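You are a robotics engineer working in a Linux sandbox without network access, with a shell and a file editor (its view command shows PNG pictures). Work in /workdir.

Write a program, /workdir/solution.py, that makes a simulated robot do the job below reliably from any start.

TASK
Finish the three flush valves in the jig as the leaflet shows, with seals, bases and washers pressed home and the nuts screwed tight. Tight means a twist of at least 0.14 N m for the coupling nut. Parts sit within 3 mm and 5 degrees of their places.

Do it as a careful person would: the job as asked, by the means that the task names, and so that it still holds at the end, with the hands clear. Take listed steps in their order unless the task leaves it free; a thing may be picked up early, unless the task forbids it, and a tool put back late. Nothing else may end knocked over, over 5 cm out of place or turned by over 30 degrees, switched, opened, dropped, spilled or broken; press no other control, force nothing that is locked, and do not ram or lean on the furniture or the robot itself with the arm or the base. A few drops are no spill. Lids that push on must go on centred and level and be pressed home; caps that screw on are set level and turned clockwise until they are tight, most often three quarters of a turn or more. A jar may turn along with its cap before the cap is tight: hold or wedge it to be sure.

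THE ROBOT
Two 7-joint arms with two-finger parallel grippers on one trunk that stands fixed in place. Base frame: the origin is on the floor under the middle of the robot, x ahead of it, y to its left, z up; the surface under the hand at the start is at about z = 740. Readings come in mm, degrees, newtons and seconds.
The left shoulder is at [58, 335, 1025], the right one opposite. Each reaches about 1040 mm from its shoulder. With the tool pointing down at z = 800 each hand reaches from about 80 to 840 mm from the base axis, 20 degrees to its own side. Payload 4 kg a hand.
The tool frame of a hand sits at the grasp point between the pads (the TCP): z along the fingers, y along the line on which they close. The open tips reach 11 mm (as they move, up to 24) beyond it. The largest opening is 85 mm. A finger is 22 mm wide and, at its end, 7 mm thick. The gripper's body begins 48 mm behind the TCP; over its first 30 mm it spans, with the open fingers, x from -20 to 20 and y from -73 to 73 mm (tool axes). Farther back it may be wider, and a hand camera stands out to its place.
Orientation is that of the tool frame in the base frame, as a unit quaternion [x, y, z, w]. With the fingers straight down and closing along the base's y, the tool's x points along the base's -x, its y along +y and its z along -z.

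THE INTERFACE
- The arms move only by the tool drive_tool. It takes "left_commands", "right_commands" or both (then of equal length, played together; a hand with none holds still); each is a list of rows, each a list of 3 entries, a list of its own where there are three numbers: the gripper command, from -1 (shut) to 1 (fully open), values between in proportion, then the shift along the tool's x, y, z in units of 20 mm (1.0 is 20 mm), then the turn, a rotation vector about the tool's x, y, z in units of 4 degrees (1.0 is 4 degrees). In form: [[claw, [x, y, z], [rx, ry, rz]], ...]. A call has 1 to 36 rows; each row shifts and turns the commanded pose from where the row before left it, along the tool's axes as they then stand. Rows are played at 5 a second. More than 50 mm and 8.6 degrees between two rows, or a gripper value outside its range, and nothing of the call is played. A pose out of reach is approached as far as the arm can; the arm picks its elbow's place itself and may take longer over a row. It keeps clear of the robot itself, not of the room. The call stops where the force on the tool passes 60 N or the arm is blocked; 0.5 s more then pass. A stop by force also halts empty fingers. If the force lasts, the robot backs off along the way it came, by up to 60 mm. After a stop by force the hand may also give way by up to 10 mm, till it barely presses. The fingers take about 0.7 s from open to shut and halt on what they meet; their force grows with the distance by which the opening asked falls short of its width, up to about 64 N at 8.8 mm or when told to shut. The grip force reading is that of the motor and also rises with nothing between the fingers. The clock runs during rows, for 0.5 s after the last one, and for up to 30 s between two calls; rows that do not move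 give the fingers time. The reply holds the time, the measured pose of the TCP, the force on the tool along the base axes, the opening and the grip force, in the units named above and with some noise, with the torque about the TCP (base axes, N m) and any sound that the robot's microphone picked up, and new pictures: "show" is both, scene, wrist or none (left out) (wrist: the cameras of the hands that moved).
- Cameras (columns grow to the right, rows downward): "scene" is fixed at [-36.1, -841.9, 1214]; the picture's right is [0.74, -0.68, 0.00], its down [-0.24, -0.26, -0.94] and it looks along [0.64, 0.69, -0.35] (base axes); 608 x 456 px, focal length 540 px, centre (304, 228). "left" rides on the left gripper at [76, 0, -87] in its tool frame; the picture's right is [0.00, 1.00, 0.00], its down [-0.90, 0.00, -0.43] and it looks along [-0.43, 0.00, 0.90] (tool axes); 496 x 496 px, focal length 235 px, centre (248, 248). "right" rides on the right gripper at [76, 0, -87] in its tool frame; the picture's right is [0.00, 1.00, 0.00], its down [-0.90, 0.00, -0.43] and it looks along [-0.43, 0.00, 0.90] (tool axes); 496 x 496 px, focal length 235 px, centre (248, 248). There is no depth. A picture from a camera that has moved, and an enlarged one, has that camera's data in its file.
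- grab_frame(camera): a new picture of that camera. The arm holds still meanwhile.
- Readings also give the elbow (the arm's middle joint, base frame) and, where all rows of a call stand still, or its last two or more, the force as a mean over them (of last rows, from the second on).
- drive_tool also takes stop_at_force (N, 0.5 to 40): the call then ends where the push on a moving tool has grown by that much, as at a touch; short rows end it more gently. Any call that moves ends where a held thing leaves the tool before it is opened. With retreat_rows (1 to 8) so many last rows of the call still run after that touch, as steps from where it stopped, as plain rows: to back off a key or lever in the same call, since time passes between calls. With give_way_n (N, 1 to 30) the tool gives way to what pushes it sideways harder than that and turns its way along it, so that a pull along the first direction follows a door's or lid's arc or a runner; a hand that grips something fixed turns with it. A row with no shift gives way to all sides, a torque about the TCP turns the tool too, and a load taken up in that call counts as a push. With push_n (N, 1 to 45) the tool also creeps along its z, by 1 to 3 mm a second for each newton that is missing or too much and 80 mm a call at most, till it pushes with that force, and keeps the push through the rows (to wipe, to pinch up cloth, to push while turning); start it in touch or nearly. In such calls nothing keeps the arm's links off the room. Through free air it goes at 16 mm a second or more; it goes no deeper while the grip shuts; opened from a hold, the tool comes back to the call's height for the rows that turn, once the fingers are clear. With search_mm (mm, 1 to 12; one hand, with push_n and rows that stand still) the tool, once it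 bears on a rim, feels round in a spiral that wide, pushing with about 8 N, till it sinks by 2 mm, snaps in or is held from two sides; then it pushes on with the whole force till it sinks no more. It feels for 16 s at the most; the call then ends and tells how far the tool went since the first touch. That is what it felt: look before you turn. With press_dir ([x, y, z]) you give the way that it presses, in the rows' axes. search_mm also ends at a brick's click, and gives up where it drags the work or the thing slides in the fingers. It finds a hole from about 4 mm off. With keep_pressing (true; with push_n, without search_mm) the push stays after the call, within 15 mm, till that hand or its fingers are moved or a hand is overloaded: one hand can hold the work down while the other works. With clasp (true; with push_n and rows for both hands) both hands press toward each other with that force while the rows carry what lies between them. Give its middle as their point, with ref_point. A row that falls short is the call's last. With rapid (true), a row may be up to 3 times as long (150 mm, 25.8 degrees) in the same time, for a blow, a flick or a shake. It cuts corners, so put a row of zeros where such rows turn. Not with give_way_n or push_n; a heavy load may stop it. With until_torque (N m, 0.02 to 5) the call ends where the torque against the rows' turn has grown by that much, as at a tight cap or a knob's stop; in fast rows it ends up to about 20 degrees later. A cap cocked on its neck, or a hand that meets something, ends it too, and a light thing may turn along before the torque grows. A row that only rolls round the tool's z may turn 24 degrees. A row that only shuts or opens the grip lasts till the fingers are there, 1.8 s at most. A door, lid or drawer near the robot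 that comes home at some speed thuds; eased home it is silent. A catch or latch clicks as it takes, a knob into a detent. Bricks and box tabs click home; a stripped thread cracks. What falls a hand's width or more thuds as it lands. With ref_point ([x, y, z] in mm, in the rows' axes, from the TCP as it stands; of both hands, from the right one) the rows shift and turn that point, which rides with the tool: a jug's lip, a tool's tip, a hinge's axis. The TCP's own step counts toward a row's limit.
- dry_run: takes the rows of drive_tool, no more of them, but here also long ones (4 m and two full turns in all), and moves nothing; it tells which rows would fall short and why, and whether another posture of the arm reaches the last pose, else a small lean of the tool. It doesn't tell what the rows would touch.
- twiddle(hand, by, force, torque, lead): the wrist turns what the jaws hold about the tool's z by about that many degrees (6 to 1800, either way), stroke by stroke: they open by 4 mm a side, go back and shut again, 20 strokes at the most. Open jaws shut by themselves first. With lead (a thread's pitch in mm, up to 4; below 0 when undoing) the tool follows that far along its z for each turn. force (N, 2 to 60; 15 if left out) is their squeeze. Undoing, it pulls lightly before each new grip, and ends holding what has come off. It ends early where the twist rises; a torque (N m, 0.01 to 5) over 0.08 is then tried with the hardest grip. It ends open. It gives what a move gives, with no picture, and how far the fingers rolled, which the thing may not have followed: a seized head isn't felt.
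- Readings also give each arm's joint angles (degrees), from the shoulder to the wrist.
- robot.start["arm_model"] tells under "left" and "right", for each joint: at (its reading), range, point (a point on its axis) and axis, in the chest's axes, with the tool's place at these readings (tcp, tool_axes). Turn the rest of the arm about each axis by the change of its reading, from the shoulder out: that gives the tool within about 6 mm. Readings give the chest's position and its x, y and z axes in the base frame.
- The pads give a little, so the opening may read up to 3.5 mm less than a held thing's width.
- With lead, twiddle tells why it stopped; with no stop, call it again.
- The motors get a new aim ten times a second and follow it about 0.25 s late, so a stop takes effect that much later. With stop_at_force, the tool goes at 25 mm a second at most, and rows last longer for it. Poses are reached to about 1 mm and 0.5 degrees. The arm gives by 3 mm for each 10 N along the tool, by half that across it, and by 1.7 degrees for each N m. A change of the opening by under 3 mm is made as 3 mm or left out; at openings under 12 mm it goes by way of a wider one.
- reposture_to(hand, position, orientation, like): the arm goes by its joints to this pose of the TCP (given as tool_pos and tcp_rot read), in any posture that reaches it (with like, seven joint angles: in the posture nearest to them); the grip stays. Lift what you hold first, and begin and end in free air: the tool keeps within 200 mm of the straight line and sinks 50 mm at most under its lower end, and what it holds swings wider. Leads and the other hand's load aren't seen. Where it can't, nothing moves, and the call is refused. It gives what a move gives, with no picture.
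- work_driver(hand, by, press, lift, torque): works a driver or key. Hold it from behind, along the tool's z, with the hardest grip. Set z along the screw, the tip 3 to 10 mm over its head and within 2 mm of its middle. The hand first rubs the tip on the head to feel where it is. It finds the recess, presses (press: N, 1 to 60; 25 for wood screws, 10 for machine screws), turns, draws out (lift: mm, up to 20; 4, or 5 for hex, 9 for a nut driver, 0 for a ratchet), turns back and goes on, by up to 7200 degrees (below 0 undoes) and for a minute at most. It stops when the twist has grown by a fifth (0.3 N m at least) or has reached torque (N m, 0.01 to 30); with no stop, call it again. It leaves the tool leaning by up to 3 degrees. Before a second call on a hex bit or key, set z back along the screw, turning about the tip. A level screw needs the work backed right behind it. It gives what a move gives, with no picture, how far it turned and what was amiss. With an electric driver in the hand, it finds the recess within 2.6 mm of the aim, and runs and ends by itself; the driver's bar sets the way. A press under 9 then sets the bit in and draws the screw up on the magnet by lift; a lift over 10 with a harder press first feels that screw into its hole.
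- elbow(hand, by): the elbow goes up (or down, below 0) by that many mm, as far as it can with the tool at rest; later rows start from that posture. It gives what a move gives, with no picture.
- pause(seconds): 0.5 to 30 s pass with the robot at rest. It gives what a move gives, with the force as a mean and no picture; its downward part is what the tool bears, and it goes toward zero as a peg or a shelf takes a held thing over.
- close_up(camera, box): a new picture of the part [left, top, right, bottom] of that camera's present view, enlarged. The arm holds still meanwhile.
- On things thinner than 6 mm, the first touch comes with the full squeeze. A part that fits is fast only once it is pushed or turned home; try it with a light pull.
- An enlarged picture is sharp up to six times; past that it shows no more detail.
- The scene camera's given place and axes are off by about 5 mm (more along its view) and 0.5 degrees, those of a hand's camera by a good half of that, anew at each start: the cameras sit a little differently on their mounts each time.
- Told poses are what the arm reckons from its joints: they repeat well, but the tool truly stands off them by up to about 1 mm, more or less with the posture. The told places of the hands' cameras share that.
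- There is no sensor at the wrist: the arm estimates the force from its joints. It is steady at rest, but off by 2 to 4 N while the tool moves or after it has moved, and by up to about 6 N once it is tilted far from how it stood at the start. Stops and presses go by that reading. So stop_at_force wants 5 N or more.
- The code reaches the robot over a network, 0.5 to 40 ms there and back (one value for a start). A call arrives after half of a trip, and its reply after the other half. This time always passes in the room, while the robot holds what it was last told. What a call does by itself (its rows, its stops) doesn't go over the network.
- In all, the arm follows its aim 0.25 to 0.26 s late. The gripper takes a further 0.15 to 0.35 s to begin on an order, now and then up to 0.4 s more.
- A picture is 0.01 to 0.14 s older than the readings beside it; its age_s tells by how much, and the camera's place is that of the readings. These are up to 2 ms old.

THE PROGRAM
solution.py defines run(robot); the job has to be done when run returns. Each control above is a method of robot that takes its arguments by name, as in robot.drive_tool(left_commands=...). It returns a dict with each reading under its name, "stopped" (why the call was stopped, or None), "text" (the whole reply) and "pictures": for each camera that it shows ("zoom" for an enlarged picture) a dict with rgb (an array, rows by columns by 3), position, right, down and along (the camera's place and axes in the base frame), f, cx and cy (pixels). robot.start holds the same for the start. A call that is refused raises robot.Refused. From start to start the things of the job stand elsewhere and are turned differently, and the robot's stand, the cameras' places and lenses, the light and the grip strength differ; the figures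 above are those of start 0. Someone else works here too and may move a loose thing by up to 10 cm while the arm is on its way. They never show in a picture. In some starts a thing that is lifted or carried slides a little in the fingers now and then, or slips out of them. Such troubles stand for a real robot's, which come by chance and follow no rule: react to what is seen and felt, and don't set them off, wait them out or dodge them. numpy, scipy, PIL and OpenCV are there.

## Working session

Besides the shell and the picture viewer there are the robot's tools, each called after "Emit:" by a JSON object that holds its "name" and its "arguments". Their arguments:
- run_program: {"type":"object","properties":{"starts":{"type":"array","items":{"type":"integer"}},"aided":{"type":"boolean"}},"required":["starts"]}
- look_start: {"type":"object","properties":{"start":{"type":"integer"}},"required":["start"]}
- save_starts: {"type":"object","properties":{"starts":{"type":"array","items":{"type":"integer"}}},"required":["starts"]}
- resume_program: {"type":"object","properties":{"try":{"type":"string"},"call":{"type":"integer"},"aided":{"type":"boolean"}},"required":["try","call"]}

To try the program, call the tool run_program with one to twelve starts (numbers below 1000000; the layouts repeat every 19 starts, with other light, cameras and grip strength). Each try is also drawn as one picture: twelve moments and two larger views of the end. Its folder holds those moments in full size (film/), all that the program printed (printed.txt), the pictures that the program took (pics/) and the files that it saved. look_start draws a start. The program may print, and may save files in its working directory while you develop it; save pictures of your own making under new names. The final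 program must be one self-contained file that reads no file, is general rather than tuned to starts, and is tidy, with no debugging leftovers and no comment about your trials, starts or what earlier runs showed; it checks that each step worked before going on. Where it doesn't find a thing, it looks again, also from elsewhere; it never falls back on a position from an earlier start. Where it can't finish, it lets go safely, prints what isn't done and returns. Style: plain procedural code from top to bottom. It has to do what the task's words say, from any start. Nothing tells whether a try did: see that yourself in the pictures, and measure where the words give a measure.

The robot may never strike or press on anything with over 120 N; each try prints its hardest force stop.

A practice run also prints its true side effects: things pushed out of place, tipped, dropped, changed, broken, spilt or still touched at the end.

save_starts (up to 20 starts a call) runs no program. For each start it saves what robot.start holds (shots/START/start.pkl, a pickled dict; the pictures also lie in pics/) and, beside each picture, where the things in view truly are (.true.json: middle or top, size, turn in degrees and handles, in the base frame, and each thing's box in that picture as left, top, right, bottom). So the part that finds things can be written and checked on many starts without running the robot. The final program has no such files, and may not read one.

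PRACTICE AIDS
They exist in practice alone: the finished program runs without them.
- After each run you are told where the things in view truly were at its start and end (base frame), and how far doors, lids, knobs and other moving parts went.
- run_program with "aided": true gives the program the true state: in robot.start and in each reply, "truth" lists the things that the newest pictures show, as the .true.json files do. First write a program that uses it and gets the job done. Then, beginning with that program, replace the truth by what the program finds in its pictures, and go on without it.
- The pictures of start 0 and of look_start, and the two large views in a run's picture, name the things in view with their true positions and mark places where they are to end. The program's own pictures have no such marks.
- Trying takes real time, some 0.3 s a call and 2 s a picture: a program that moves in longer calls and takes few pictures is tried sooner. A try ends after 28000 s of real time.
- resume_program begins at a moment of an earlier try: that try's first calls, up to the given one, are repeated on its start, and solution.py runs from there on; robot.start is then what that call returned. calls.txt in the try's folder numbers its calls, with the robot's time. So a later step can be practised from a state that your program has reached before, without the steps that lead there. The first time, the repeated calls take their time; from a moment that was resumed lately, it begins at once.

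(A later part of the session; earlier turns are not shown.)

```bash
cd /workdir && ls && cat mk.sh && wc -l src/*.py x*.py && cat src/a_head.py src/b_arm.py
```

```text
c1.py
c2.py
c3.py
c4.py
c5.py
c6.py
c7.py
c8.py
e1.py
e2.py
e3.py
e4.py
empty.py
fit0.py
lib0.py
mk.sh
mont.py
off.py
pics
runs
shots
solution.py
src
start0
t1.py
t2.py
t3.py
tmp
truth.py
util.py
x1.py
x2.py
x3.py
x4.py
x5.py
x6.py
x7.py
x8.py
x9.py
xc.py
#!/bin/bash
cat src/[a-x]_*.py src/z_debug.py "$@" > solution.py
  108 src/a_head.py
  138 src/b_arm.py
  159 src/c_move.py
  234 src/d_see.py
   36 src/z_debug.py
   31 x1.py
   21 x2.py
   39 x3.py
   13 x4.py
   31 x5.py
   35 x6.py
    9 x7.py
   29 x8.py
   24 x9.py
   91 xc.py
  998 total
"""Assembles three flush valves in their jig: valves, seals, bases, washers, nuts.

Lengths are in mm and angles in degrees. A pose is a pair (position, rotation matrix). A round
part is a pair (centre, axis) with a profile of (radius, height) corners. The hands work with
their cameras on top and lean away from the shoulder, which is what brings the jig within reach.
"""
from types import SimpleNamespace

import cv2
import numpy as np
from scipy.optimize import least_squares
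from scipy.spatial.transform import Rotation

HANDS = ("left", "right")
UP = np.array([0.0, 0.0, 1.0])
TABLE = 740.0


def valve_profile(drop):
    """The valve with its stem slid down by drop."""
    cap = [(0, -159), (14.3, -159), (14.3, -130), (12, -130)]
    body = [(12, -59.7), (15.2, -59.7), (15.2, -57.5), (23, -56), (27.5, -53.3), (32.3, -46.5), (33.5, -38), (34.6, 46),
            (38.6, 46), (38.6, 59), (35.4, 59), (34, 57.6), (32, 0), (29.6, 0)]
    post = [(29.6, 53.6), (10, 53.6), (10, 75.7), (6, 75.7), (6, 79.6), (0, 79.6)]
    return [(r, h - drop) for r, h in cap] + body + [(r, h - drop) for r, h in post]


# Profiles of the parts as they stand in the finished valve.
PROFILE = {
    "valve": valve_profile(0),
    "hanging valve": valve_profile(32),
    "seal": [(6, 0), (29, 0), (29, 2.2), (10, 3.5), (6, 3.5)],
    "base": [(28.5, 0), (33, 0), (33, 8), (38.8, 8), (38.8, 12), (28.6, 12), (28.6, 28), (38.8, 28), (38.8, 32),
             (23, 32), (23, 82.2), (22.3, 83), (19.5, 83), (19.5, 28), (28.5, 28)],
    "washer": [(23.7, 0), (31.8, 0), (31.8, 6), (23.7, 6)],
    "nut": [(23.8, 0), (28.9, 0), (28.9, 17.6), (28.2, 19.2), (26.6, 19.9), (20.4, 19.9), (20.4, 14), (23.8, 14)],
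}

# The jig: x points from its open front to its back wall, the origin lies under the middle cup.
CUP_PITCH, CUP_RADIUS, CUP_TOP, CUP_FOOT = 105.0, 43.4, 154.0, 103.0

# Edges of one half of the open gripper as its own camera sees them, in the tool frame.
GRIPPER_EDGES = [
    (9.69, -48.79, 9.50, 9.52, -43.46, 9.31), (8.10, -42.45, 10.89, -7.94, -42.48, 10.97),
    (-11.10, -42.65, 8.11, -10.90, -42.53, -24.08), (7.34, -55.35, -3.72, 7.15, -55.56, -22.79),
    (16.65, -29.98, -48.05, 16.57, -20.43, -59.21), (17.33, -38.23, -56.39, 17.56, -28.11, -68.24),
    (10.26, -14.57, -48.26, 10.13, -7.93, -48.19), (10.15, -6.81, -48.48, 10.16, -0.83, -50.09),
    (7.06, -66.14, -32.99, 7.23, -60.46, -31.07), (-11.75, -61.73, -41.26, -12.32, -59.87, -58.18),
]
CAMERA_PLACE = np.array([76.2, 0.0, -86.6])
CAMERA_AXES = np.array([[0, 1, 0], [-0.9026, 0, -0.4305], [-0.4305, 0, 0.9026]]).T

TRUNK = [(np.array([-40.0, 0, 900]), np.eye(3), np.array([150.0, 330, 330]))]

job = SimpleNamespace()


class Trouble(Exception):
    """A step did not work out."""


# ---------------------------------------------------------------- geometry

def unit(v):
    v = np.asarray(v, float)
    return v / (np.linalg.norm(v, axis=-1, keepdims=True) + 1e-12)


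def turn(axis, degrees):
    return Rotation.from_rotvec(unit(axis) * np.radians(degrees)).as_matrix()


def rotvec(rot):
    return np.degrees(Rotation.from_matrix(rot).as_rotvec())


def swing(a, b):
    """The shortest rotation that takes direction a to direction b."""
    return turn(np.cross(a, b), angle(a, b))


def angle(a, b):
    return np.degrees(np.arccos(np.clip(unit(a) @ unit(b), -1, 1)))


def bearing(v):
    return np.degrees(np.arctan2(v[1], v[0]))


def wrap(degrees):
    return (degrees + 180) % 360 - 180


def level(degrees):
    return np.array([np.cos(np.radians(degrees)), np.sin(np.radians(degrees)), 0.0])


def axes_about(axis):
    """A rotation matrix whose z is the given axis."""
    z = unit(axis)
    x = unit(np.cross([0, 1, 0] if abs(z[1]) < 0.9 else [1, 0, 0], z))
    return np.column_stack([x, np.cross(z, x), z])


def aim(heading, lean):
    """Tool axes with the fingers leaning from the vertical toward a heading, the camera on top."""
    return turn(UP, heading) @ turn([0, 1, 0], -lean) @ np.diag([1.0, -1.0, -1.0])


# ---------------------------------------------------------------- the arms and their room

def spin_z(t):
    c, s, o = np.cos(t), np.sin(t), np.zeros_like(t)
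    return np.stack([c, -s, o, s, c, o, o, o, o + 1], -1).reshape(np.shape(t) + (3, 3))


def spin_y(t):
    c, s, o = np.cos(t), np.sin(t), np.zeros_like(t)
    return np.stack([c, o, s, o, o + 1, o, -s, o, c], -1).reshape(np.shape(t) + (3, 3))


def other(hand):
    return HANDS[hand == "left"]


def read_arm(hand):
    """Reduces the arm's model to a shoulder, an elbow and a wrist."""
    model = job.robot.start["arm_model"][hand]
    shoulder, elbow, wrist = (np.array(model["point"][i]) for i in (1, 3, 5))
    tool = np.array(model["tool_axes"]).T
    along = [UP, elbow - shoulder, wrist - elbow, tool[:, 2]]
    signs = np.ones(7)
    signs[::2] = [np.sign(np.dot(model["axis"][2 * i], along[i])) for i in range(4)]
    rot = np.eye(3)
    for i, q in enumerate(np.radians(model["at"]) * signs):
        rot = rot @ (spin_y(q) if i % 2 else spin_z(q))
    return SimpleNamespace(
        shoulder=shoulder + job.robot.start["chest position"], upper=np.linalg.norm(along[1]),
        fore=np.linalg.norm(along[2]), hand=np.linalg.norm(model["tcp"] - wrist), signs=signs,
        twist=spin_z(np.radians(bearing((rot.T @ tool)[:, 0]))), range=np.array(model["range"]))


def joint_margin(arm, q):
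    """Degrees left before a joint's end or a stretched elbow or wrist."""
    ends = np.minimum(q - arm.range[:, 0], arm.range[:, 1] - q).min(-1)
    return np.minimum(ends, np.minimum(q[..., 5] + 5, q[..., 3] - 12))


def posture(hand, pos, rot):
    """The best elbow-up posture for a pose, as (margin, joint angles, elbow)."""
    arm = job.arm[hand]
    span = pos - rot[:, 2] * arm.hand - arm.shoulder
    length = np.linalg.norm(span)
    bend = (length ** 2 - arm.upper ** 2 - arm.fore ** 2) / (2 * arm.upper * arm.fore)
    if abs(bend) >= 1:
        return -10 - abs(length - arm.upper - arm.fore) / 5, None, arm.shoulder + span * 0.55
    ahead = (length ** 2 + arm.upper ** 2 - arm.fore ** 2) / (2 * length)
    side = unit(np.cross(UP, span)) * np.sign(arm.shoulder[1])
    above = unit(UP - span * span[2] / length ** 2)
    swivel = np.arange(-20.0, 61, 10)
    out = np.cos(np.radians(swivel))[:, None] * above + np.sin(np.radians(swivel))[:, None] * side
    elbow = ahead * span / length + np.sqrt(arm.upper ** 2 - ahead ** 2) * out
    q = np.zeros((len(swivel), 7))
    q[:, 0], q[:, 1] = np.arctan2(elbow[:, 1], elbow[:, 0]), np.arccos(elbow[:, 2] / arm.upper)
    frame = spin_z(q[:, 0]) @ spin_y(q[:, 1])
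    fore = np.einsum("nij,ni->nj", frame, span - elbow)
    q[:, 2], q[:, 3] = np.arctan2(fore[:, 1], fore[:, 0]), np.arccos(bend)
    rest = (frame @ spin_z(q[:, 2]) @ spin_y(q[:, 3])).transpose(0, 2, 1) @ rot @ arm.twist.T
    q[:, 4], q[:, 5] = np.arctan2(rest[:, 1, 2], rest[:, 0, 2]), np.arccos(np.clip(rest[:, 2, 2], -1, 1))
    q[:, 6] = np.arctan2(rest[:, 2, 1], -rest[:, 2, 0])
    q = np.degrees(q) * arm.signs
    margin = joint_margin(arm, q)
    best = np.argmax(np.minimum(margin, 35) - 0.15 * abs(swivel - 15))
    return margin[best], q[best], arm.shoulder + elbow[best]


def tip_reach(opening):
    """How far the finger tips stand beyond the TCP."""
    return 11 + np.sqrt(57.15 ** 2 - (opening / 2 - 4.9) ** 2) - 43.0


def hand_balls(opening):
    """Balls (x, y, z, radius) that fill the hand, in the tool frame."""
    pad, tip = opening / 2, tip_reach(opening)
    half = [(x, pad + 3.5, tip - z, 3.5) for x in (-7.5, 7.5) for z in (3.5, 18, 33)]
    half += [(x, pad + 9, tip - z, 5) for x in (-3, 3) for z in (13, 28)]
    knuckle = np.array([60.0, -66 - 0.3 * opening])
    for t in (0, 0.33, 0.67, 1):
        y, z = (1 - t) * np.array([pad + 21, tip - 48]) + t * knuckle
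        half += [(x, y, z, 9) for x in (-8, 8)]
    half += [(x, y, z, 8) for x in (-10, 10) for y, z in ((pad + 5, tip - 43), (pad / 2 + 9, -55), (7, -57))]
    half += [(0, 20, -85, 28), (58, 28, -153, 20)]
    middle = [(78, 0, -102, 21), (52, 0, -114, 12), (58, 0, -153, 20), (-42, 0, -93, 16), (-42, 0, -115, 16)]
    middle += [(0, 0, -z, 40) for z in range(120, 260, 35)] + [(0, 0, -290, 50), (0, 0, -320, 52)]
    half = np.array(half)
    return np.vstack([half, half * [1, -1, 1, 1], middle])


def rod(a, b, radius):
    a, b = np.asarray(a, float), np.asarray(b, float)
    return (a + b) / 2, axes_about(b - a), np.array([radius, np.linalg.norm(b - a) / 2])


def box(origin, rot, low, high):
    low, high = np.asarray(low, float), np.asarray(high, float)
    return origin + rot @ (low + high) / 2, rot, (high - low) / 2


def distance(solid, points):
    middle, rot, half = solid
    d = abs((points - middle) @ rot)
    if len(half) == 2:
        d = np.column_stack([np.hypot(d[:, 0], d[:, 1]), d[:, 2]])
    d -= half
    return np.linalg.norm(np.maximum(d, 0), axis=1) + np.minimum(d.max(1), 0)


def arm_solids(hand):
    pos, rot = pose(hand)
    elbow, wrist = np.array(job.now[hand + "_elbow"]), pos - rot[:, 2] * job.arm[hand].hand
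    return [rod(job.arm[hand].shoulder, elbow, 55), rod(elbow, wrist, 55), rod(wrist, pos - rot[:, 2] * 100, 50),
            box(pos, rot, (-58, -75, -175), (100, 75, -40)), box(pos, rot, (-12, -55, -40), (12, 55, 22))]


def room(hand, poses, balls, skip=()):
    """For each pose the joints' margin, and how far hand, load and forearm stay from all known things."""
    pos, rot = np.array([p for p, _ in poses]), np.array([r for _, r in poses])
    postures = [posture(hand, *p) for p in poses]
    wrist = pos - rot[:, :, 2] * job.arm[hand].hand
    fore = wrist[:, None] + np.linspace(0.2, 1, 5)[:, None] * ([p[2] for p in postures] - wrist)[:, None]
    points = np.concatenate([pos[:, None] + balls[:, :3] @ rot.transpose(0, 2, 1), fore], 1)
    radii = np.r_[balls[:, 3], [55] * 5]
    gaps = np.full(points.shape[:2], 1000.0) if "table" in skip else points[..., 2] - TABLE
    for name, solids in {**job.solids, "arm": arm_solids(other(hand)), "trunk": TRUNK}.items():
        for solid in () if name in skip else solids:
            gaps = np.minimum(gaps, distance(solid, points.reshape(-1, 3)).reshape(gaps.shape))
    return np.array([p[0] for p in postures]), (gaps - radii).min(1)


def best_pose(hand, poses, costs, balls, skip=(), gap=12, rise=0):
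    """Of the poses the one that is easiest on the joints and clear of things: (merit, index)."""
    margins, gaps = room(hand, poses, balls, skip)
    if rise:
        margins = np.minimum(margins, [posture(hand, pos + rise * UP, rot)[0] for pos, rot in poses])
    merit = np.minimum(margins, 20) + 2 * np.minimum(gaps, gap) - costs - 100 * ((margins < 3) | (gaps < 0))
    return merit.max(), merit.argmax()
```

```bash
cd /workdir && cat src/c_move.py src/d_see.py src/z_debug.py
```

```text
# ---------------------------------------------------------------- moving

def pose(hand):
    return (np.array(job.now[hand + "_tool_pos"], float),
            Rotation.from_quat(job.now[hand + "_tcp_rot"]).as_matrix())


def force(hand):
    return np.array(job.now[hand + "_ft_force"], float)


def width(hand):
    return job.now[hand + "_width"]


def drive(hand, poses, **options):
    """Plays the poses as rows. Returns why the arm stopped early, or None."""
    pos, rot = job.aim[hand]
    claw = float(np.clip(job.opening[hand] / 42.5 - 1, -1, 1))
    rows = []
    for to_pos, to_rot in poses:
        rows.append([claw, (rot.T @ (to_pos - pos) / 20).tolist(), (rotvec(rot.T @ to_rot) / 4).tolist()])
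        pos, rot = to_pos, to_rot
    for first in range(0, len(rows), 36):
        job.now = job.robot.drive_tool(**{hand + "_commands": rows[first:first + 36]}, **options)
        why = job.now["stopped"] or ("out of reach" if "out of reach" in job.now["text"] else None)
        if why:
            break
    off = np.linalg.norm(pose(hand)[0] - pos) > 1.5 or np.linalg.norm(rotvec(pose(hand)[1].T @ rot)) > 0.6
    job.aim[hand] = pose(hand) if why or off or "push_n" in options else (pos, rot)
    return why


def between(start, end, step, sweep):
    """Poses along a straight line, at most step mm and sweep degrees apart, without the start."""
    spin = rotvec(start[1].T @ end[1])
    count = int(max(1, np.ceil(np.linalg.norm(end[0] - start[0]) / step), np.ceil(np.linalg.norm(spin) / sweep)))
    return [(start[0] + (end[0] - start[0]) * t, start[1] @ turn(spin, np.linalg.norm(spin) * t))
            for t in np.arange(1, count + 1) / count]


def slide(hand, pos=None, rot=None, step=25, **options):
    start = job.aim[hand]
    end = (start[0] if pos is None else np.asarray(pos, float), start[1] if rot is None else rot)
    return drive(hand, between(start, end, step, min(7.5, step / 2)), **options)


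def shift(hand, by, step=25, **options):
    return slide(hand, job.aim[hand][0] + by, step=step, **options)


def grip(hand, opening):
    job.opening[hand] = opening
    drive(hand, [job.aim[hand]])
    return width(hand)


def rest(seconds=0.5):
    job.now = job.robot.pause(seconds=seconds)


def sweep_between(hand, start, end):
    """Like between, but turning by way of the arm's front and bowed to stay within reach."""
    arm = job.arm[hand]
    headings = [bearing(np.cross(UP, rot[:, 1])) for _, rot in (start, end)]
    fronts = [bearing(pos - arm.shoulder) for pos, _ in (start, end)]
    upright = [turn(UP, -h) @ rot for h, (_, rot) in zip(headings, (start, end))]
    offsets = [wrap(h - f) for h, f in zip(headings, fronts)]
    spin = offsets[1] - offsets[0] + wrap(fronts[1] - fronts[0])
    tip = rotvec(upright[0].T @ upright[1])
    count = int(max(1, np.ceil(np.linalg.norm(end[0] - start[0]) / 40),
                    np.ceil(np.hypot(spin, np.linalg.norm(tip)) / 7.5)))
    spans = [np.linalg.norm(pos - rot[:, 2] * arm.hand - arm.shoulder) for pos, rot in (start, end)]
    poses = [start]
    for t in np.arange(1, count + 1) / count:
        pos = start[0] + (end[0] - start[0]) * t
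        rot = turn(UP, headings[0] + spin * t) @ upright[0] @ turn(tip, np.linalg.norm(tip) * t)
        poses += between(poses[-1], (within_reach(hand, pos, rot, min(spans + [310]), max(spans + [700])), rot), 48, 8.4)
    return poses[1:]


def within_reach(hand, pos, rot, near=310, far=700):
    """The position, moved level toward or away from the shoulder till the wrist is within reach."""
    arm = job.arm[hand]
    span = pos - rot[:, 2] * arm.hand - arm.shoulder
    wanted = np.clip(np.linalg.norm(span), near, far)
    out = np.sqrt(max(wanted ** 2 - span[2] ** 2, 0))
    return pos + unit(span * [1, 1, 0]) * (out - np.hypot(span[0], span[1]))


def outline_balls(hand):
    balls = hand_balls(width(hand))
    return balls if job.load[hand] is None else np.vstack([balls, job.load[hand]])


def plan_route(hand, start, end, balls):
    """Poses that lead from start to end through free air: straight, over the top, or round about."""
    ends = list(zip((start, end), *room(hand, [start, end], balls)))

    def leg(a, b):
        poses = sweep_between(hand, a, b)
        margins, gaps = room(hand, poses, balls)
        for (pos, _), margin, gap in ends:
            away = np.linalg.norm([p - pos for p, _ in poses], axis=1)
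            gaps = np.where(gaps >= gap - 2 + 0.2 * away, 1000, gaps)
            margins = np.where((away < 150) & (margins >= margin - 1), 1000, margins)
        return poses if gaps.min() >= 25 and margins.min() >= 6 else None

    def through(*stops):
        legs = [leg(a, b) for a, b in zip(stops, stops[1:])]
        return None if None in legs else sum(legs, [])

    for height in (0, 130, 200, 280, 350, 420):
        tops = [(within_reach(hand, np.r_[p[:2], TABLE + height], r), r) for p, r in (start, end) if p[2] < TABLE + height]
        route = through(start, *tops, end)
        if route:
            return route
    chance, outs, ins = np.random.default_rng(0), [], []
    line = sweep_between(hand, start, end)
    for count in range(300):
        pos, rot = line[int(np.clip(chance.uniform(-0.3, 1.3), 0, 0.999) * len(line))]
        rot = turn(UP, chance.normal(0, 20)) @ rot @ turn([0, 1, 0], chance.normal(0, 15))
        via = within_reach(hand, pos + chance.normal([-30, 0, 60], 70 + count / 3), rot), rot
        margin, gap = room(hand, [via], balls)
        if margin[0] > 10 and gap[0] > 30:
            first, last = leg(start, via), leg(via, end)
            if first and last:
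                return first + last
            pairs = [(first, b) for b in ins[-6:] if first] + [(a, [via] + last) for a in outs[-6:] if last]
            for a, b in pairs:
                middle = leg(a[-1], b[0])
                if middle:
                    return a + middle + b[1:]
            outs += [first] if first else []
            ins += [[via] + last] if last else []
    raise Trouble(f"there is no clear way for the {hand} hand")


def travel(hand, pos, rot):
    """Takes the hand through free air to a pose."""
    end = np.asarray(pos, float), rot
    why = drive(hand, plan_route(hand, job.aim[hand], end, outline_balls(hand)))
    if why == "out of reach":
        reposture(hand, *end)
    elif why:
        raise Trouble(f"the {hand} hand was stopped on its way: {why}")
    elif np.linalg.norm(pose(hand)[0] - end[0]) > 1.5:
        slide(hand, *end)


def reposture(hand, pos, rot):
    like = posture(hand, pos, rot)[1]
    if like is None:
        raise Trouble(f"a pose is out of the {hand} arm's reach")
    job.now = job.robot.reposture_to(hand=hand, position=pos.tolist(), like=like.tolist(),
                                     orientation=Rotation.from_matrix(rot).as_quat().tolist())
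    job.aim[hand] = pose(hand)


# ---------------------------------------------------------------- pictures and outlines

def view_of(hand, picture):
    """A picture with its camera's place, corrected for how the camera sits on its mount."""
    axes = np.column_stack([picture[k] for k in ("right", "down", "along")])
    place, tilt = job.mount[hand]
    rgb = np.asarray(picture["rgb"], np.float32)
    return SimpleNamespace(hand=hand, eye=picture["position"] + axes @ place, axes=axes @ tilt, f=picture["f"],
                           centre=np.array([picture["cx"], picture["cy"]]), rgb=rgb,
                           tone=cv2.GaussianBlur(16 * np.sqrt(rgb), (0, 0), 0.8), tool=pose(hand), opening=width(hand))


def project(view, points):
    d = (np.asarray(points, float) - view.eye) @ view.axes
    return view.centre + view.f * d[..., :2] / np.maximum(d[..., 2:], 1e-3)


def sample(image, pixels):
    """Image values at pixel positions of any shape."""
    flat = (pixels.reshape(-1, 2) - 0.5).astype(np.float32)
    padded = np.resize(flat, (-(-len(flat) // 1024), 1024, 2))
    values = cv2.remap(image, padded[..., 0], padded[..., 1], cv2.INTER_LINEAR, borderMode=cv2.BORDER_REPLICATE)
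    return values.reshape((-1,) + image.shape[2:])[:len(flat)].reshape(pixels.shape[:-1] + image.shape[2:])


def in_picture(view, pixels):
    return ((pixels > 3) & (pixels < np.array(view.rgb.shape[1::-1]) - 3)).all(-1)


def snap(hand):
    return view_of(hand, job.robot.grab_frame(camera=hand)["pictures"][hand])


def zoom(hand, point, radius):
    """An enlarged picture of a ball in the room."""
    pos, rot = pose(hand)
    full = job.robot.start["pictures"][hand]
    d = (rot.T @ (point - pos) - CAMERA_PLACE) @ CAMERA_AXES - job.mount[hand][0]
    size = full["rgb"].shape[0]
    half = np.clip(full["f"] * radius / max(d[2], 1) * np.linalg.norm(d) / max(d[2], 1), size / 12, size / 2)
    u, v = np.clip([full["cx"], full["cy"]] + full["f"] * d[:2] / max(d[2], 1), half, size - half)
    reply = job.robot.close_up(camera=hand, box=[int(u - half), int(v - half), int(u + half), int(v + half)])
    return view_of(hand, reply["pictures"]["zoom"])


def line(a, b, count=12):
    """Points and tangents along a straight edge."""
    a, b = np.asarray(a, float), np.asarray(b, float)
    return a + np.linspace(0.05, 0.95, count)[:, None] * (b - a), np.tile(unit(b - a), (count, 1))


def arc(centre, radius, start=0, end=360, count=36):
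    t = np.radians(np.linspace(start, end, count, endpoint=False))
    ring = np.column_stack([np.cos(t), np.sin(t), 0 * t])
    return centre + radius * ring, np.cross(UP, ring)


def joined(edges):
    return np.vstack([e[0] for e in edges]), np.vstack([e[1] for e in edges])


def hidden_by(kind, centre, axis, points, eye, shrink=0.5):
    """Which of the points a round part hides from the eye."""
    profile = np.array(PROFILE[kind], float)
    low = profile[:, 1].min() - 4
    body = np.zeros((int(4 * (np.ptp(profile[:, 1]) + 8)), int(4 * (profile[:, 0].max() + 4))), np.uint8)
    cv2.fillPoly(body, [np.round(4 * (profile - [0, low])).astype(np.int32)], 1)
    kernel = np.ones((1 + int(8 * abs(shrink)),) * 2, np.uint8)
    body = cv2.erode(body, kernel) if shrink > 0 else cv2.dilate(body, kernel)
    frame = axes_about(axis)
    points, eye = (points - centre) @ frame, (eye - centre) @ frame
    rays = points[:, None] + unit(eye - points)[:, None] * np.arange(2.0, 200)[:, None]
    rows = np.clip(4 * (rays[..., 2] - low) + 0.5, 0, body.shape[0] - 1).astype(int)
    columns = np.clip(4 * np.hypot(rays[..., 0], rays[..., 1]) + 0.5, 0, body.shape[1] - 1).astype(int)
    return body[rows, columns].any(1)


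def hidden_by_hand(view, points):
    pos, rot = view.tool
    balls = hand_balls(view.opening)
    balls = balls[balls[:, 2] > -90]
    centres, rays = pos + balls[:, :3] @ rot.T - view.eye, points - view.eye
    depth = np.linalg.norm(rays, axis=1)
    along = unit(rays) @ centres.T
    off = np.sqrt(np.maximum((centres ** 2).sum(1) - along ** 2, 0))
    return ((off < balls[:, 3] + 3) & (along < depth[:, None]) & (along > 0)).any(1)


def contour(kind, centre, axis, eye, step=2.0, creases=True):
    """Points and tangents of the edges that a round part shows to the eye."""
    profile, frame = np.array(PROFILE[kind], float), axes_about(axis)
    sides = np.roll(profile, -1, 0) - profile
    normals = unit(sides[:, ::-1] * [1, -1])
    x, y, height = (eye - centre) @ frame
    out, toward = np.hypot(x, y) + 1e-6, np.arctan2(y, x)
    edges = []
    for i, (r, h) in enumerate(profile):
        if r > 0:
            points, tangents = arc([0, 0, h], r, count=max(12, int(6.3 * r / step)))
            lit = [n[0] * (points[:, :2] @ [x, y] / r - r) + n[1] * (height - h) > 0 for n in (normals[i - 1], normals[i])]
            seen = (lit[0] != lit[1]) | (lit[0] & lit[1] & (creases and normals[i - 1] @ normals[i] < 0.3))
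            edges.append((points[seen], tangents[seen]))
        if abs(normals[i, 0]) > 0.05 and 2 * r + sides[i, 0] > 0:
            grazing = (r - normals[i, 1] * (height - h) / normals[i, 0]) / out
            for t in toward + np.array([1, -1]) * np.arccos(grazing) if abs(grazing) < 1 else ():
                a, b = ([q * np.cos(t), q * np.sin(t), z] for q, z in (profile[i], profile[i] + sides[i]))
                edges.append(line(a, b, max(1, int(np.linalg.norm(sides[i]) / step))))
    points, tangents = joined(edges)
    points, tangents = centre + points @ frame.T, tangents @ frame.T
    seen = ~hidden_by(kind, centre, axis, points, eye)
    return points[seen], tangents[seen]


def edge_profiles(view, points, tangents, offsets):
    """How strong an edge lies at each offset (pixels) across each model edge."""
    at = project(view, points)
    along = unit(project(view, points + 0.1 * tangents) - at)
    across = along[:, ::-1] * [1, -1]
    steps = np.r_[offsets[0] - 0.5, offsets, offsets[-1] + 0.5]
    grid = at[:, None] + across[:, None] * steps[:, None]
    tones = sum(sample(view.tone, grid + k * along[:, None]) for k in (-1.5, 0, 1.5)) / 3
    return at, across, np.linalg.norm(tones[:, 2:] - tones[:, :-2], axis=2) * in_picture(view, at)[:, None]


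def match_edges(view, points, tangents, reach):
    """For each model point the nearby edge in the picture: its place, normal and weight."""
    offsets = np.arange(-reach - 0.5, reach + 0.51, 0.5)
    at, across, strength = edge_profiles(view, points, tangents, offsets)
    peaks = (strength[:, 1:-1] >= strength[:, :-2]) & (strength[:, 1:-1] >= strength[:, 2:])
    merit = np.sqrt(strength[:, 1:-1]) * np.exp(-0.5 * (offsets[1:-1] / reach) ** 2) * peaks
    k, rows = merit.argmax(1) + 1, np.arange(len(points))
    a, b, c = (strength[rows, k + j] for j in (-1, 0, 1))
    found = offsets[k] + 0.5 * np.clip(0.5 * (a - c) / np.minimum(a - 2 * b + c, -1e-6), -1, 1)
    return at + across * found[:, None], across, np.clip((b - 2) / 10, 0, 1) * (merit.max(1) > 0)


def search_edges(view, points, tangents, shifts):
    """Of the given shifts of a model, the one that lays it best on the picture's edges: (merit, shift)."""
    jumps = project(view, points + shifts[:, None]) - project(view, points)
    reach = np.ceil(np.linalg.norm(jumps, axis=2).max()) + 2
    _, across, strength = edge_profiles(view, points, tangents, np.arange(-reach, reach + 0.1, 0.5))
    strength = cv2.GaussianBlur(np.sqrt(np.clip(strength - 1.5, 0, 25)).astype(np.float32), (0, 1), 2.5)
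    columns = np.round(2 * ((jumps * across).sum(2) + reach)).astype(int)
    merit = strength[np.arange(len(points)), columns].mean(1)
    return merit.max(), shifts[merit.argmax()]


def fit_edges(views, models, moved, spread, reaches, start=None):
    """Fits parameters x so that moved(x, points) lies on the edges in all views.

    spread is how far each parameter is expected to be from zero. Returns x and the share of
    the model that found its edge."""
    x = np.zeros(len(spread)) if start is None else np.array(start, float)
    for reach in reaches:
        matches = [match_edges(v, moved(x, p), moved(x, p + t) - moved(x, p), reach) for v, (p, t) in zip(views, models)]
        weights = np.concatenate([m[2] for m in matches])

        def misses(y):
            return np.concatenate([((project(v, moved(y, p)) - at) * across).sum(1)
                                   for v, (p, _), (at, across, _) in zip(views, models, matches)])

        for _ in range(3):
            trust = weights / np.sqrt(1 + (misses(x) / max(reach / 4, 0.6)) ** 2)
            x = least_squares(lambda y: np.r_[misses(y) * trust, 2 * y / spread], x, method="lm", max_nfev=30).x
    return x, float(np.mean((abs(misses(x)) < 1.5) & (weights > 0.15)))


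def grid(*extents):
    """All points of a grid, given as (half size, step) for each axis."""
    ticks = [np.arange(-int(half / step), int(half / step) + 1) * step for half, step in extents]
    return np.stack(np.meshgrid(*ticks, indexing="ij"), -1).reshape(-1, len(extents)).astype(float)


def fit_part(views, kind, centre, axis, slack=(4, 4, 2), lean=2.0, covers=(), heights=(-1000, 1000),
             frame=np.eye(3), tip=0):
    """Refines the place of a round part: (centre, axis, share of its outline that was found).

    slack is how far off it may be along the axes of frame and tip how far it may be tipped about
    the frame's y, covers are parts that may hide it, and heights is the stretch of it that counts."""
    def visible(view):
        points, tangents = contour(kind, centre, axis, view.eye)
        height = (points - centre) @ axis
        keep = in_picture(view, project(view, points)) & (height >= heights[0]) & (height <= heights[1])
        keep &= ~hidden_by_hand(view, points)
        for cover in covers:
            keep &= ~hidden_by(*cover, points, view.eye, -1.0)
        return points[keep], tangents[keep]

    def moved(x, points):
        tip = Rotation.from_rotvec(np.radians(axes_about(axis)[:, :2] @ x[3:])).as_matrix()
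        return pivot + (points - pivot) @ tip.T + frame @ x[:3]

    centre, axis, slack = np.array(centre, float), unit(axis), np.array(slack, float)
    first = visible(views[0])
    if len(first[0]) < 20:
        return centre, axis, 0.0
    height = np.mean((first[0] - centre) @ axis)
    shifts = grid(*[(s, max(s / 7, 0.6)) for s in slack]) @ frame.T
    pivot, upright, guesses = centre + axis * height, axis, []
    for degrees in grid((tip, 2.0))[:, 0]:
        axis = turn(frame[:, 1], degrees) @ upright
        centre = pivot - axis * height
        merit, best = search_edges(views[0], *visible(views[0]), shifts)
        guesses.append((merit, centre + best, axis))
    _, centre, axis = max(guesses, key=lambda guess: guess[0])
    for reaches in ((8, 6), (4, 3, 2.5)):
        models = [visible(view) for view in views]
        if min(len(m[0]) for m in models) < 20:
            return centre, axis, 0.0
        pivot = centre + axis * np.mean((models[0][0] - centre) @ axis)
        x, share = fit_edges(views, models, moved, np.r_[np.maximum(slack / 2, 0.02), lean, lean], reaches)
        centre, axis = moved(x, centre), unit(moved(x, centre + axis) - moved(x, centre))
    return centre, axis, share


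def calibrate(hand, picture):
    """Finds how the camera sits on its mount from the outline of the open gripper."""
    job.mount[hand] = np.zeros(3), np.eye(3)
    view = view_of(hand, picture)
    view.eye, view.axes = np.zeros(3), np.eye(3)
    points, tangents = joined([line(np.multiply(e[:3], side), np.multiply(e[3:], side), 10)
                               for e in GRIPPER_EDGES for side in ([1, 1, 1], [1, -1, 1])])
    model = (points - CAMERA_PLACE) @ CAMERA_AXES, tangents @ CAMERA_AXES

    def moved(x, p):
        return (p - x[:3]) @ Rotation.from_rotvec(np.radians(x[3:])).as_matrix()

    start = -search_edges(view, *model, grid((5.6, 0.7), (5.6, 0.7), (11, 1.0)))[1]
    x, share = fit_edges([view], [model], moved, np.array([10, 10, 20, 1.2, 1.2, 1.2]), (6, 4, 3, 2), np.r_[start, 0, 0, 0])
    if share > 0.6:
        job.mount[hand] = x[:3], Rotation.from_rotvec(np.radians(x[3:])).as_matrix()
    return share > 0.6


# ======== development aids, left out of the final file
np.set_printoptions(precision=1,suppress=True,linewidth=200)
DBG=SimpleNamespace(n=0,calls=0,verbose=True)
def log(*a): print('[%d|%.0f]'%(DBG.calls,job.now['t']),*a)
def st(hand,tag=''):
    p,R=pose(hand);n=job.now
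    log(tag,hand[0],p,'aim-',job.aim[hand][0]-p,'F',n[hand+'_ft_force'],'T',n[hand+'_torque'],'w',n[hand+'_width'],'gf',n[hand+'_finger_force'],'q',[int(q) for q in n[hand+'_joint angles']])
def overlay(view,points,name):
    im=view.rgb.astype(np.uint8).copy()
    for u,v in project(view,points):
        if abs(u)<3000 and abs(v)<3000: cv2.circle(im,(int((u-.5)*16),int((v-.5)*16)),14,(0,255,0),-1,cv2.LINE_AA,4)
    DBG.n+=1;cv2.imwrite('o%03d_c%d_%s.jpg'%(DBG.n,DBG.calls,name),im[...,::-1])
_fit_edges=fit_edges
def fit_edges(views,models,moved,*a,**k):
    x,s=_fit_edges(views,models,moved,*a,**k);DBG.last=[(v,moved(x,m[0])) for v,m in zip(views,models)];return x,s
_fit_part=fit_part
def fit_part(views,kind,centre,axis,*a,**k):
    DBG.last=[];c,ax,s=_fit_part(views,kind,centre,axis,*a,**k)
    log('fit',kind,c,'moved',c-centre,'axis',np.degrees(ax),'share %.2f'%s,'o%d'%(DBG.n+1))
    for v,p in DBG.last: overlay(v,p,kind)
    return c,ax,s
class Spy:
    def __init__(s,r): s.r=r;s.start=r.start;s.Refused=r.Refused
    def __getattr__(s,n):
        f=getattr(s.r,n)
        def g(**k):
            DBG.calls+=1;r=f(**k)
            ls=[l for l in r['text'].split('\n') if not l.startswith(('left_','right_','chest','t:')) and 'joints allow' not in l and 'f, cx and cy' not in l and l.strip()]
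            if ls: print('   [%d] %s >>'%(DBG.calls,n),' | '.join(ls)[:400])
            return r
        return g
def begin(robot):
    job.robot=Spy(robot);job.now=robot.start
    job.arm={h:read_arm(h) for h in HANDS};job.aim={h:pose(h) for h in HANDS}
    job.opening={h:85.0 for h in HANDS};job.load={h:None for h in HANDS};job.solids={};job.mount={}
```

```bash
cd /workdir && cat xc.py x9.py off.py t3.py
```

```text
def jig_solids(o):
    I=np.eye(3)
    return [box(o,I,(-60,-158,0),(75,158,14)),box(o,I,(44,-135,0),(56,135,154))]+[rod(o+[0,105*k,103],o+[0,105*k,154],43.4) for k in (-1,0,1)]
def valve_solids(c,a):
    return [rod(c-59*a,c+46*a,34),rod(c+46*a,c+59*a,39),rod(c+59*a,c+80*a,10),rod(c-159*a,c-59*a,15)]
def shot(hand,point=None,radius=None):
    return snap(hand) if point is None else zoom(hand,np.asarray(point,float),radius)
JIG=np.array([500.,31.5,740.])
def watch(hand,target,distances,headings,leans):
    best=None
    for d in distances:
        for h in headings:
            for l in leans:
                R=aim(h,l);p=np.asarray(target,float)-R@(CAMERA_PLACE+d*CAMERA_AXES[:,2])
                (m,),(c,)=room(hand,[(p,R)],hand_balls(85))
                s=min(m,15)+min(c,30)-0.02*(d-distances[0])-0.1*abs(h-headings[0])-0.1*abs(l-leans[0])
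                if best is None or s>best[0]: best=(s,p,R,d,h,l,m,c)
    log('watch',best[1],best[3:])
    travel(hand,best[1],best[2]);rest()
def in_hand(hand,kind,cl,al,radius=60,at=0,**k):
    p,R=pose(hand)
    c,a,s=fit_part([zoom(hand,p+R@(cl+at*al),radius)],kind,p+R@cl,R@al,frame=R,**k)
    cl2,al2=R.T@(c-p),R.T@a
    log('in hand',kind,cl2,np.degrees(al2),'change',cl2-cl,angle(al,al2))
    return cl2,al2,s
def put_pose(R,cl,al,centre,axis=UP):
    R=swing(R@al,axis)@R
    return centre-R@cl,R
MOUNT1={'left':(np.array([-.2,-.4,1.2]),turn([0,-.2,-.1],.22)),'right':(np.array([-1.5,-1.5,3.1]),turn([1,1,0],.14))}
def resume(robot):
    import pickle
    s0=pickle.loads(S0)
    class Rb:
        def __getattr__(s,n): return getattr(robot,n)
    r=Rb();r.start=dict(robot.start);r.start['arm_model']=s0
    r.start['pictures']={h:dict(rgb=np.zeros((496,496,3)),f=235.,cx=248.,cy=248.) for h in HANDS}
    begin(r);job.mount=dict(MOUNT1)
    job.solids['jig']=jig_solids(JIG)
S0=b'(dp0\nVleft\np1\n(dp2\nVat\np3\n(lp4\nF0.47\naF14.78\naF-31.39\naF80.16\naF7.63\naF87.19\naF148.61\nasVrange\np5\n(lp6\n(lp7\nF-175.0\naF175.0\naa(lp8\nF-126.0\naF126.0\naa(lp9\nF-175.0\naF175.0\naa(lp10\nF2.0\naF145.0\naa(lp11\nF-175.0\naF175.0\naa(lp12\nF-117.0\naF117.0\naa(lp13\nF-175.0\naF175.0\naasVpoint\np14\n(lp15\n(lp16\nF60.0\naF330.0\naF-128.4\naa(lp17\nF60.0\naF335.4\naF0.0\naa(lp18\nF113.8\naF341.3\naF203.4\naa(lp19\nF164.2\naF335.5\naF407.7\naa(lp20\nF338.7\naF221.6\naF398.2\naa(lp21\nF428.9\naF166.4\naF393.0\naa(lp22\nF428.7\naF166.2\naF225.6\naasVaxis\np23\n(lp24\n(lp25\nF0.0\naF0.0\naF-1.0\naa(lp26\nF0.0082\naF1.0\naF0.0\naa(lp27\nF0.2551\naF-0.0021\naF0.9669\naa(lp28\nF0.5106\naF0.8495\naF-0.1329\naa(lp29\nF0.8526\naF-0.5202\naF-0.0493\naa(lp30\nF0.5208\naF0.8537\naF-0.0003\naa(lp31\nF-0.0004\naF-0.0001\naF-1.0\naasVslides\np32\n(lp33\nI00\naI00\naI00\naI00\naI00\naI00\naI00\nasVtcp\np34\n(lp35\nF428.7\naF166.2\naF83.5\nasVtool_axes\np36\n(lp37\n(lp38\nF-1.0\naF-0.0001\naF0.0004\naa(lp39\nF-0.0001\naF1.0\naF-0.0001\naa(lp40\nF-0.0004\naF-0.0001\naF-1.0\naassVright\np41\n(dp42\ng3\n(lp43\nF-47.09\naF20.8\naF-86.42\naF87.61\naF20.78\naF90.97\naF141.19\nasg5\n(lp44\n(lp45\nF-175.0\naF175.0\naa(lp46\nF-126.0\naF126.0\naa(lp47\nF-175.0\naF175.0\naa(lp48\nF2.0\naF145.0\naa(lp49\nF-175.0\naF175.0\naa(lp50\nF-117.0\naF117.0\naa(lp51\nF-175.0\naF175.0\naasg14\n(lp52\n(lp53\nF60.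0\naF-330.0\naF-128.4\naa(lp54\nF56.1\naF-333.7\naF0.0\naa(lp55\nF102.3\naF-392.7\naF196.7\naa(lp56\nF149.4\naF-442.8\naF395.6\naa(lp57\nF308.2\naF-307.8\naF401.4\naa(lp58\nF390.8\naF-241.5\naF403.2\naa(lp59\nF390.7\naF-241.3\naF235.7\naasg23\n(lp60\n(lp61\nF0.0\naF0.0\naF1.0\naa(lp62\nF0.7324\naF0.6809\naF0.0\naa(lp63\nF-0.2418\naF0.2601\naF-0.9348\naa(lp64\nF-0.5896\naF0.7258\naF0.3545\naa(lp65\nF-0.7801\naF-0.6254\naF-0.0169\naa(lp66\nF-0.6255\naF0.7802\naF-0.0003\naa(lp67\nF-0.0002\naF0.0002\naF1.0\naasg32\n(lp68\nI00\naI00\naI00\naI00\naI00\naI00\naI00\nasg34\n(lp69\nF390.7\naF-241.4\naF93.7\nasg36\n(lp70\n(lp71\nF-1.0\naF0.0015\naF-0.0002\naa(lp72\nF0.0015\naF1.0\naF-0.0002\naa(lp73\nF0.0002\naF-0.0002\naF-1.0\naass.'
def about(hand,centre,deg,step=5,**k):
    p,R=job.aim[hand];n=int(np.ceil(abs(deg)/step))
    return drive(hand,[(centre+turn(UP,deg*t/n)@(p-centre),turn(UP,deg*t/n)@R) for t in range(1,n+1)],**k)
def choose(hand,point,local,headings,leans,opening,skip=()):
    best=None
    for h in headings:
        for l in leans:
            R=aim(h,l);p=point-R@local
            (m,),(c,)=room(hand,[(p,R)],hand_balls(opening),skip);m2=posture(hand,p+[0,0,80],R)[0]
            s=min(m,m2,20)+2*min(c,15)-0.02*abs(wrap(h-headings[0]))-0.3*abs(l-leans[0])
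            if best is None or s>best[0]: best=(s,p,R,h,l,m,c)
    log('choose',best[1],best[3:])
    return best[1],best[2]
def press(hand,newtons,rows=4,way=-UP,**k):
    job.aim[hand]=pose(hand)
    return drive(hand,[job.aim[hand]]*rows,push_n=newtons,press_dir=(job.aim[hand][1].T@way).tolist(),**k)
def heard():
    return [l[6:].strip() for l in job.now['text'].split('\n') if l.startswith('heard:')]
def unload(hand,free):
    for _ in range(5):
        excess=force(hand)[2]-free
        if excess<2: break
        job.aim[hand]=pose(hand);shift(hand,[0,0,excess/2]);st(hand,'unload')
    job.aim[hand]=pose(hand)
def fetch(kind,c,mid,loc,opening,closed,radius,lean=25,headings=None,hover=45):
    p,R=choose('right',c+[0,0,mid],loc,headings or list(range(0,360,15)),[lean],opening,skip=['table'])
    job.opening['right']=opening
    travel('right',p+[0,0,hover],R);rest()
    c,a,s=fit_part([zoom('right',c+[0,0,mid],radius)],kind,c,UP,slack=(4,4,1),lean=.5)
    p=c+[0,0,mid]-R@loc
    slide('right',p+[0,0,15],R);slide('right',p,R,step=5,stop_at_force=8);st('right')
    grip('right',closed);st('right')
    p,R=pose('right');cl,al=R.T@(c-p),R.T@a
    shift('right',[0,0,15],step=5);shift('right',[0,0,70]);st('right')
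    cl,al,s=in_hand('right',kind,cl,al,radius,at=mid,slack=(3,1,3),tip=6)
    job.load['right']=np.array([np.r_[cl+al*mid*t,40] for t in (0.3,1)])
    return cl,al
BASES=[(634,9),(682,-338),(694,-191)]
def truths(*names):
    r=job.robot.grab_frame(camera='left')
    t=r.get('truth') or []
    if isinstance(t,dict): t=t.get('things',[])
    return [(x['name'][-9:],x['centre'],x.get('yaw'),x.get('tilt')) for x in t if x['centre'][2]>880 and any(n in x['name'] for n in names)]
def screw(hand,centre,axis,deg,pitch=0,step=6,**k):
    p,R=job.aim[hand];n=int(np.ceil(abs(deg)/step))
    return drive(hand,[(centre+turn(axis,deg*t/n)@(p-centre)+axis*pitch*deg*t/n/360,turn(axis,deg*t/n)@R) for t in range(1,n+1)],**k)
def arm_solids_old(hand):
    p,R=pose(hand);e=np.array(job.now[hand+'_elbow']);w=p-R[:,2]*job.arm[hand].hand
    return [rod(job.arm[hand].shoulder,e,55),rod(e,w,55),rod(w,p-R[:,2]*100,55),box(p,R,(-58,-75,-175),(100,75,-40)),box(p,R,(-12,-55,-40),(12,55,22))]
def twist(hand,c):
    p,R=pose(hand);return job.now[hand+'_torque'][2]+np.cross((p-c)/1000,force(hand))[2]
def run(robot):
    resume(robot);job.opening['right']=0
    cup=JIG+[0,-105.5,0]
    job.solids['v']=valve_solids(cup+[0,0,169],UP)+[rod(cup+[0,0,220],cup+[0,0,260],39),rod(cup+[0,0,220],cup+[0,0,304],23)]
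    job.solids['things']=[rod([x,y,740],[x,y,823],39) for x,y in BASES[:2]]+[rod([289,-40,740],[289,-40,760],29)]
    R=aim(0,57);T=cup+[-26,-1,25];p=T-R[:,2]*tip_reach(4)
    job.opening['left']=45
    travel('left',p-R[:,2]*50-[25,0,0],R);rest();st('left');snap('left')
    slide('left',p-[25,0,0],step=10);slide('left',p,step=6,stop_at_force=8);st('left');snap('left')
    grip('left',0);rest();st('left');zoom('left',T,35)
    a=unit([1,-.2,57.3]);top=np.array([501.7,-76.4,1044.5])
    shift('right',[0,0,-2]);rest();st('right');st('left')
    t0=twist('left',cup);done=0
    for k in range(16):
        for j in range(2):
            why=screw('right',top,a,-40,2,step=4,until_torque=0.5);done+=40
            log(done,'z %.1f'%pose('right')[0][2],'Fz',force('right')[2],'twist L %.2f R %.2f'%(twist('left',cup)-t0,twist('right',top)),'FL',force('left'),'wL',width('left'),why)
            if why: break
        if why or k%2: log(truths('nut','flush'))
        if why: break
        grip('right',66);screw('right',top,a,80,step=7.5);grip('right',0)
    for j in range(14):
        screw('right',top,a,-3,2,step=1.5)
        log('+',3*j+3,'twist L %.2f R %.2f'%(twist('left',cup)-t0,twist('right',top)),'wL',width('left'),truths('nut','flush') if j%3==0 else '')
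import pickle,glob,types
src=''.join(open(f).read() for f in sorted(glob.glob('/workdir/src/[a-z]_*.py')))
exec(src,globals())
def fake(i):
    r=types.SimpleNamespace(start=pickle.load(open(f'/workdir/shots/{i}/start.pkl','rb')),Refused=Exception)
    begin(r);return r
exec(open('off.py').read());import time
fake(1);exec(open('xc.py').read())
cup=JIG+[0,-105.5,0];job.solids['jig']=jig_solids(JIG)
job.solids['v']=valve_solids(cup+[0,0,169],UP)+[rod(cup+[0,0,220],cup+[0,0,260],39),rod(cup+[0,0,220],cup+[0,0,304],23)]
job.now=dict(job.now);R=aim(65,25);p=np.array([501,-76,1059.])
job.now['right_tool_pos']=p;job.now['right_tcp_rot']=Rotation.from_matrix(R).as_quat();job.now['right_elbow']=posture('right',p,R)[2]
R=aim(0,57);T=cup+[-26,-1,25];p=T-R[:,2]*tip_reach(4)
end=(p-R[:,2]*50-[25,0,0],R);start=(np.array([500,78,1039.5]),aim(-90,100))
print(room('left',[start,end,(p,R)],hand_balls(45)))
t=time.time();r=plan_route('left',start,end,hand_balls(85));print(time.time()-t,len(r),[p for p,_ in r[::3]])
```

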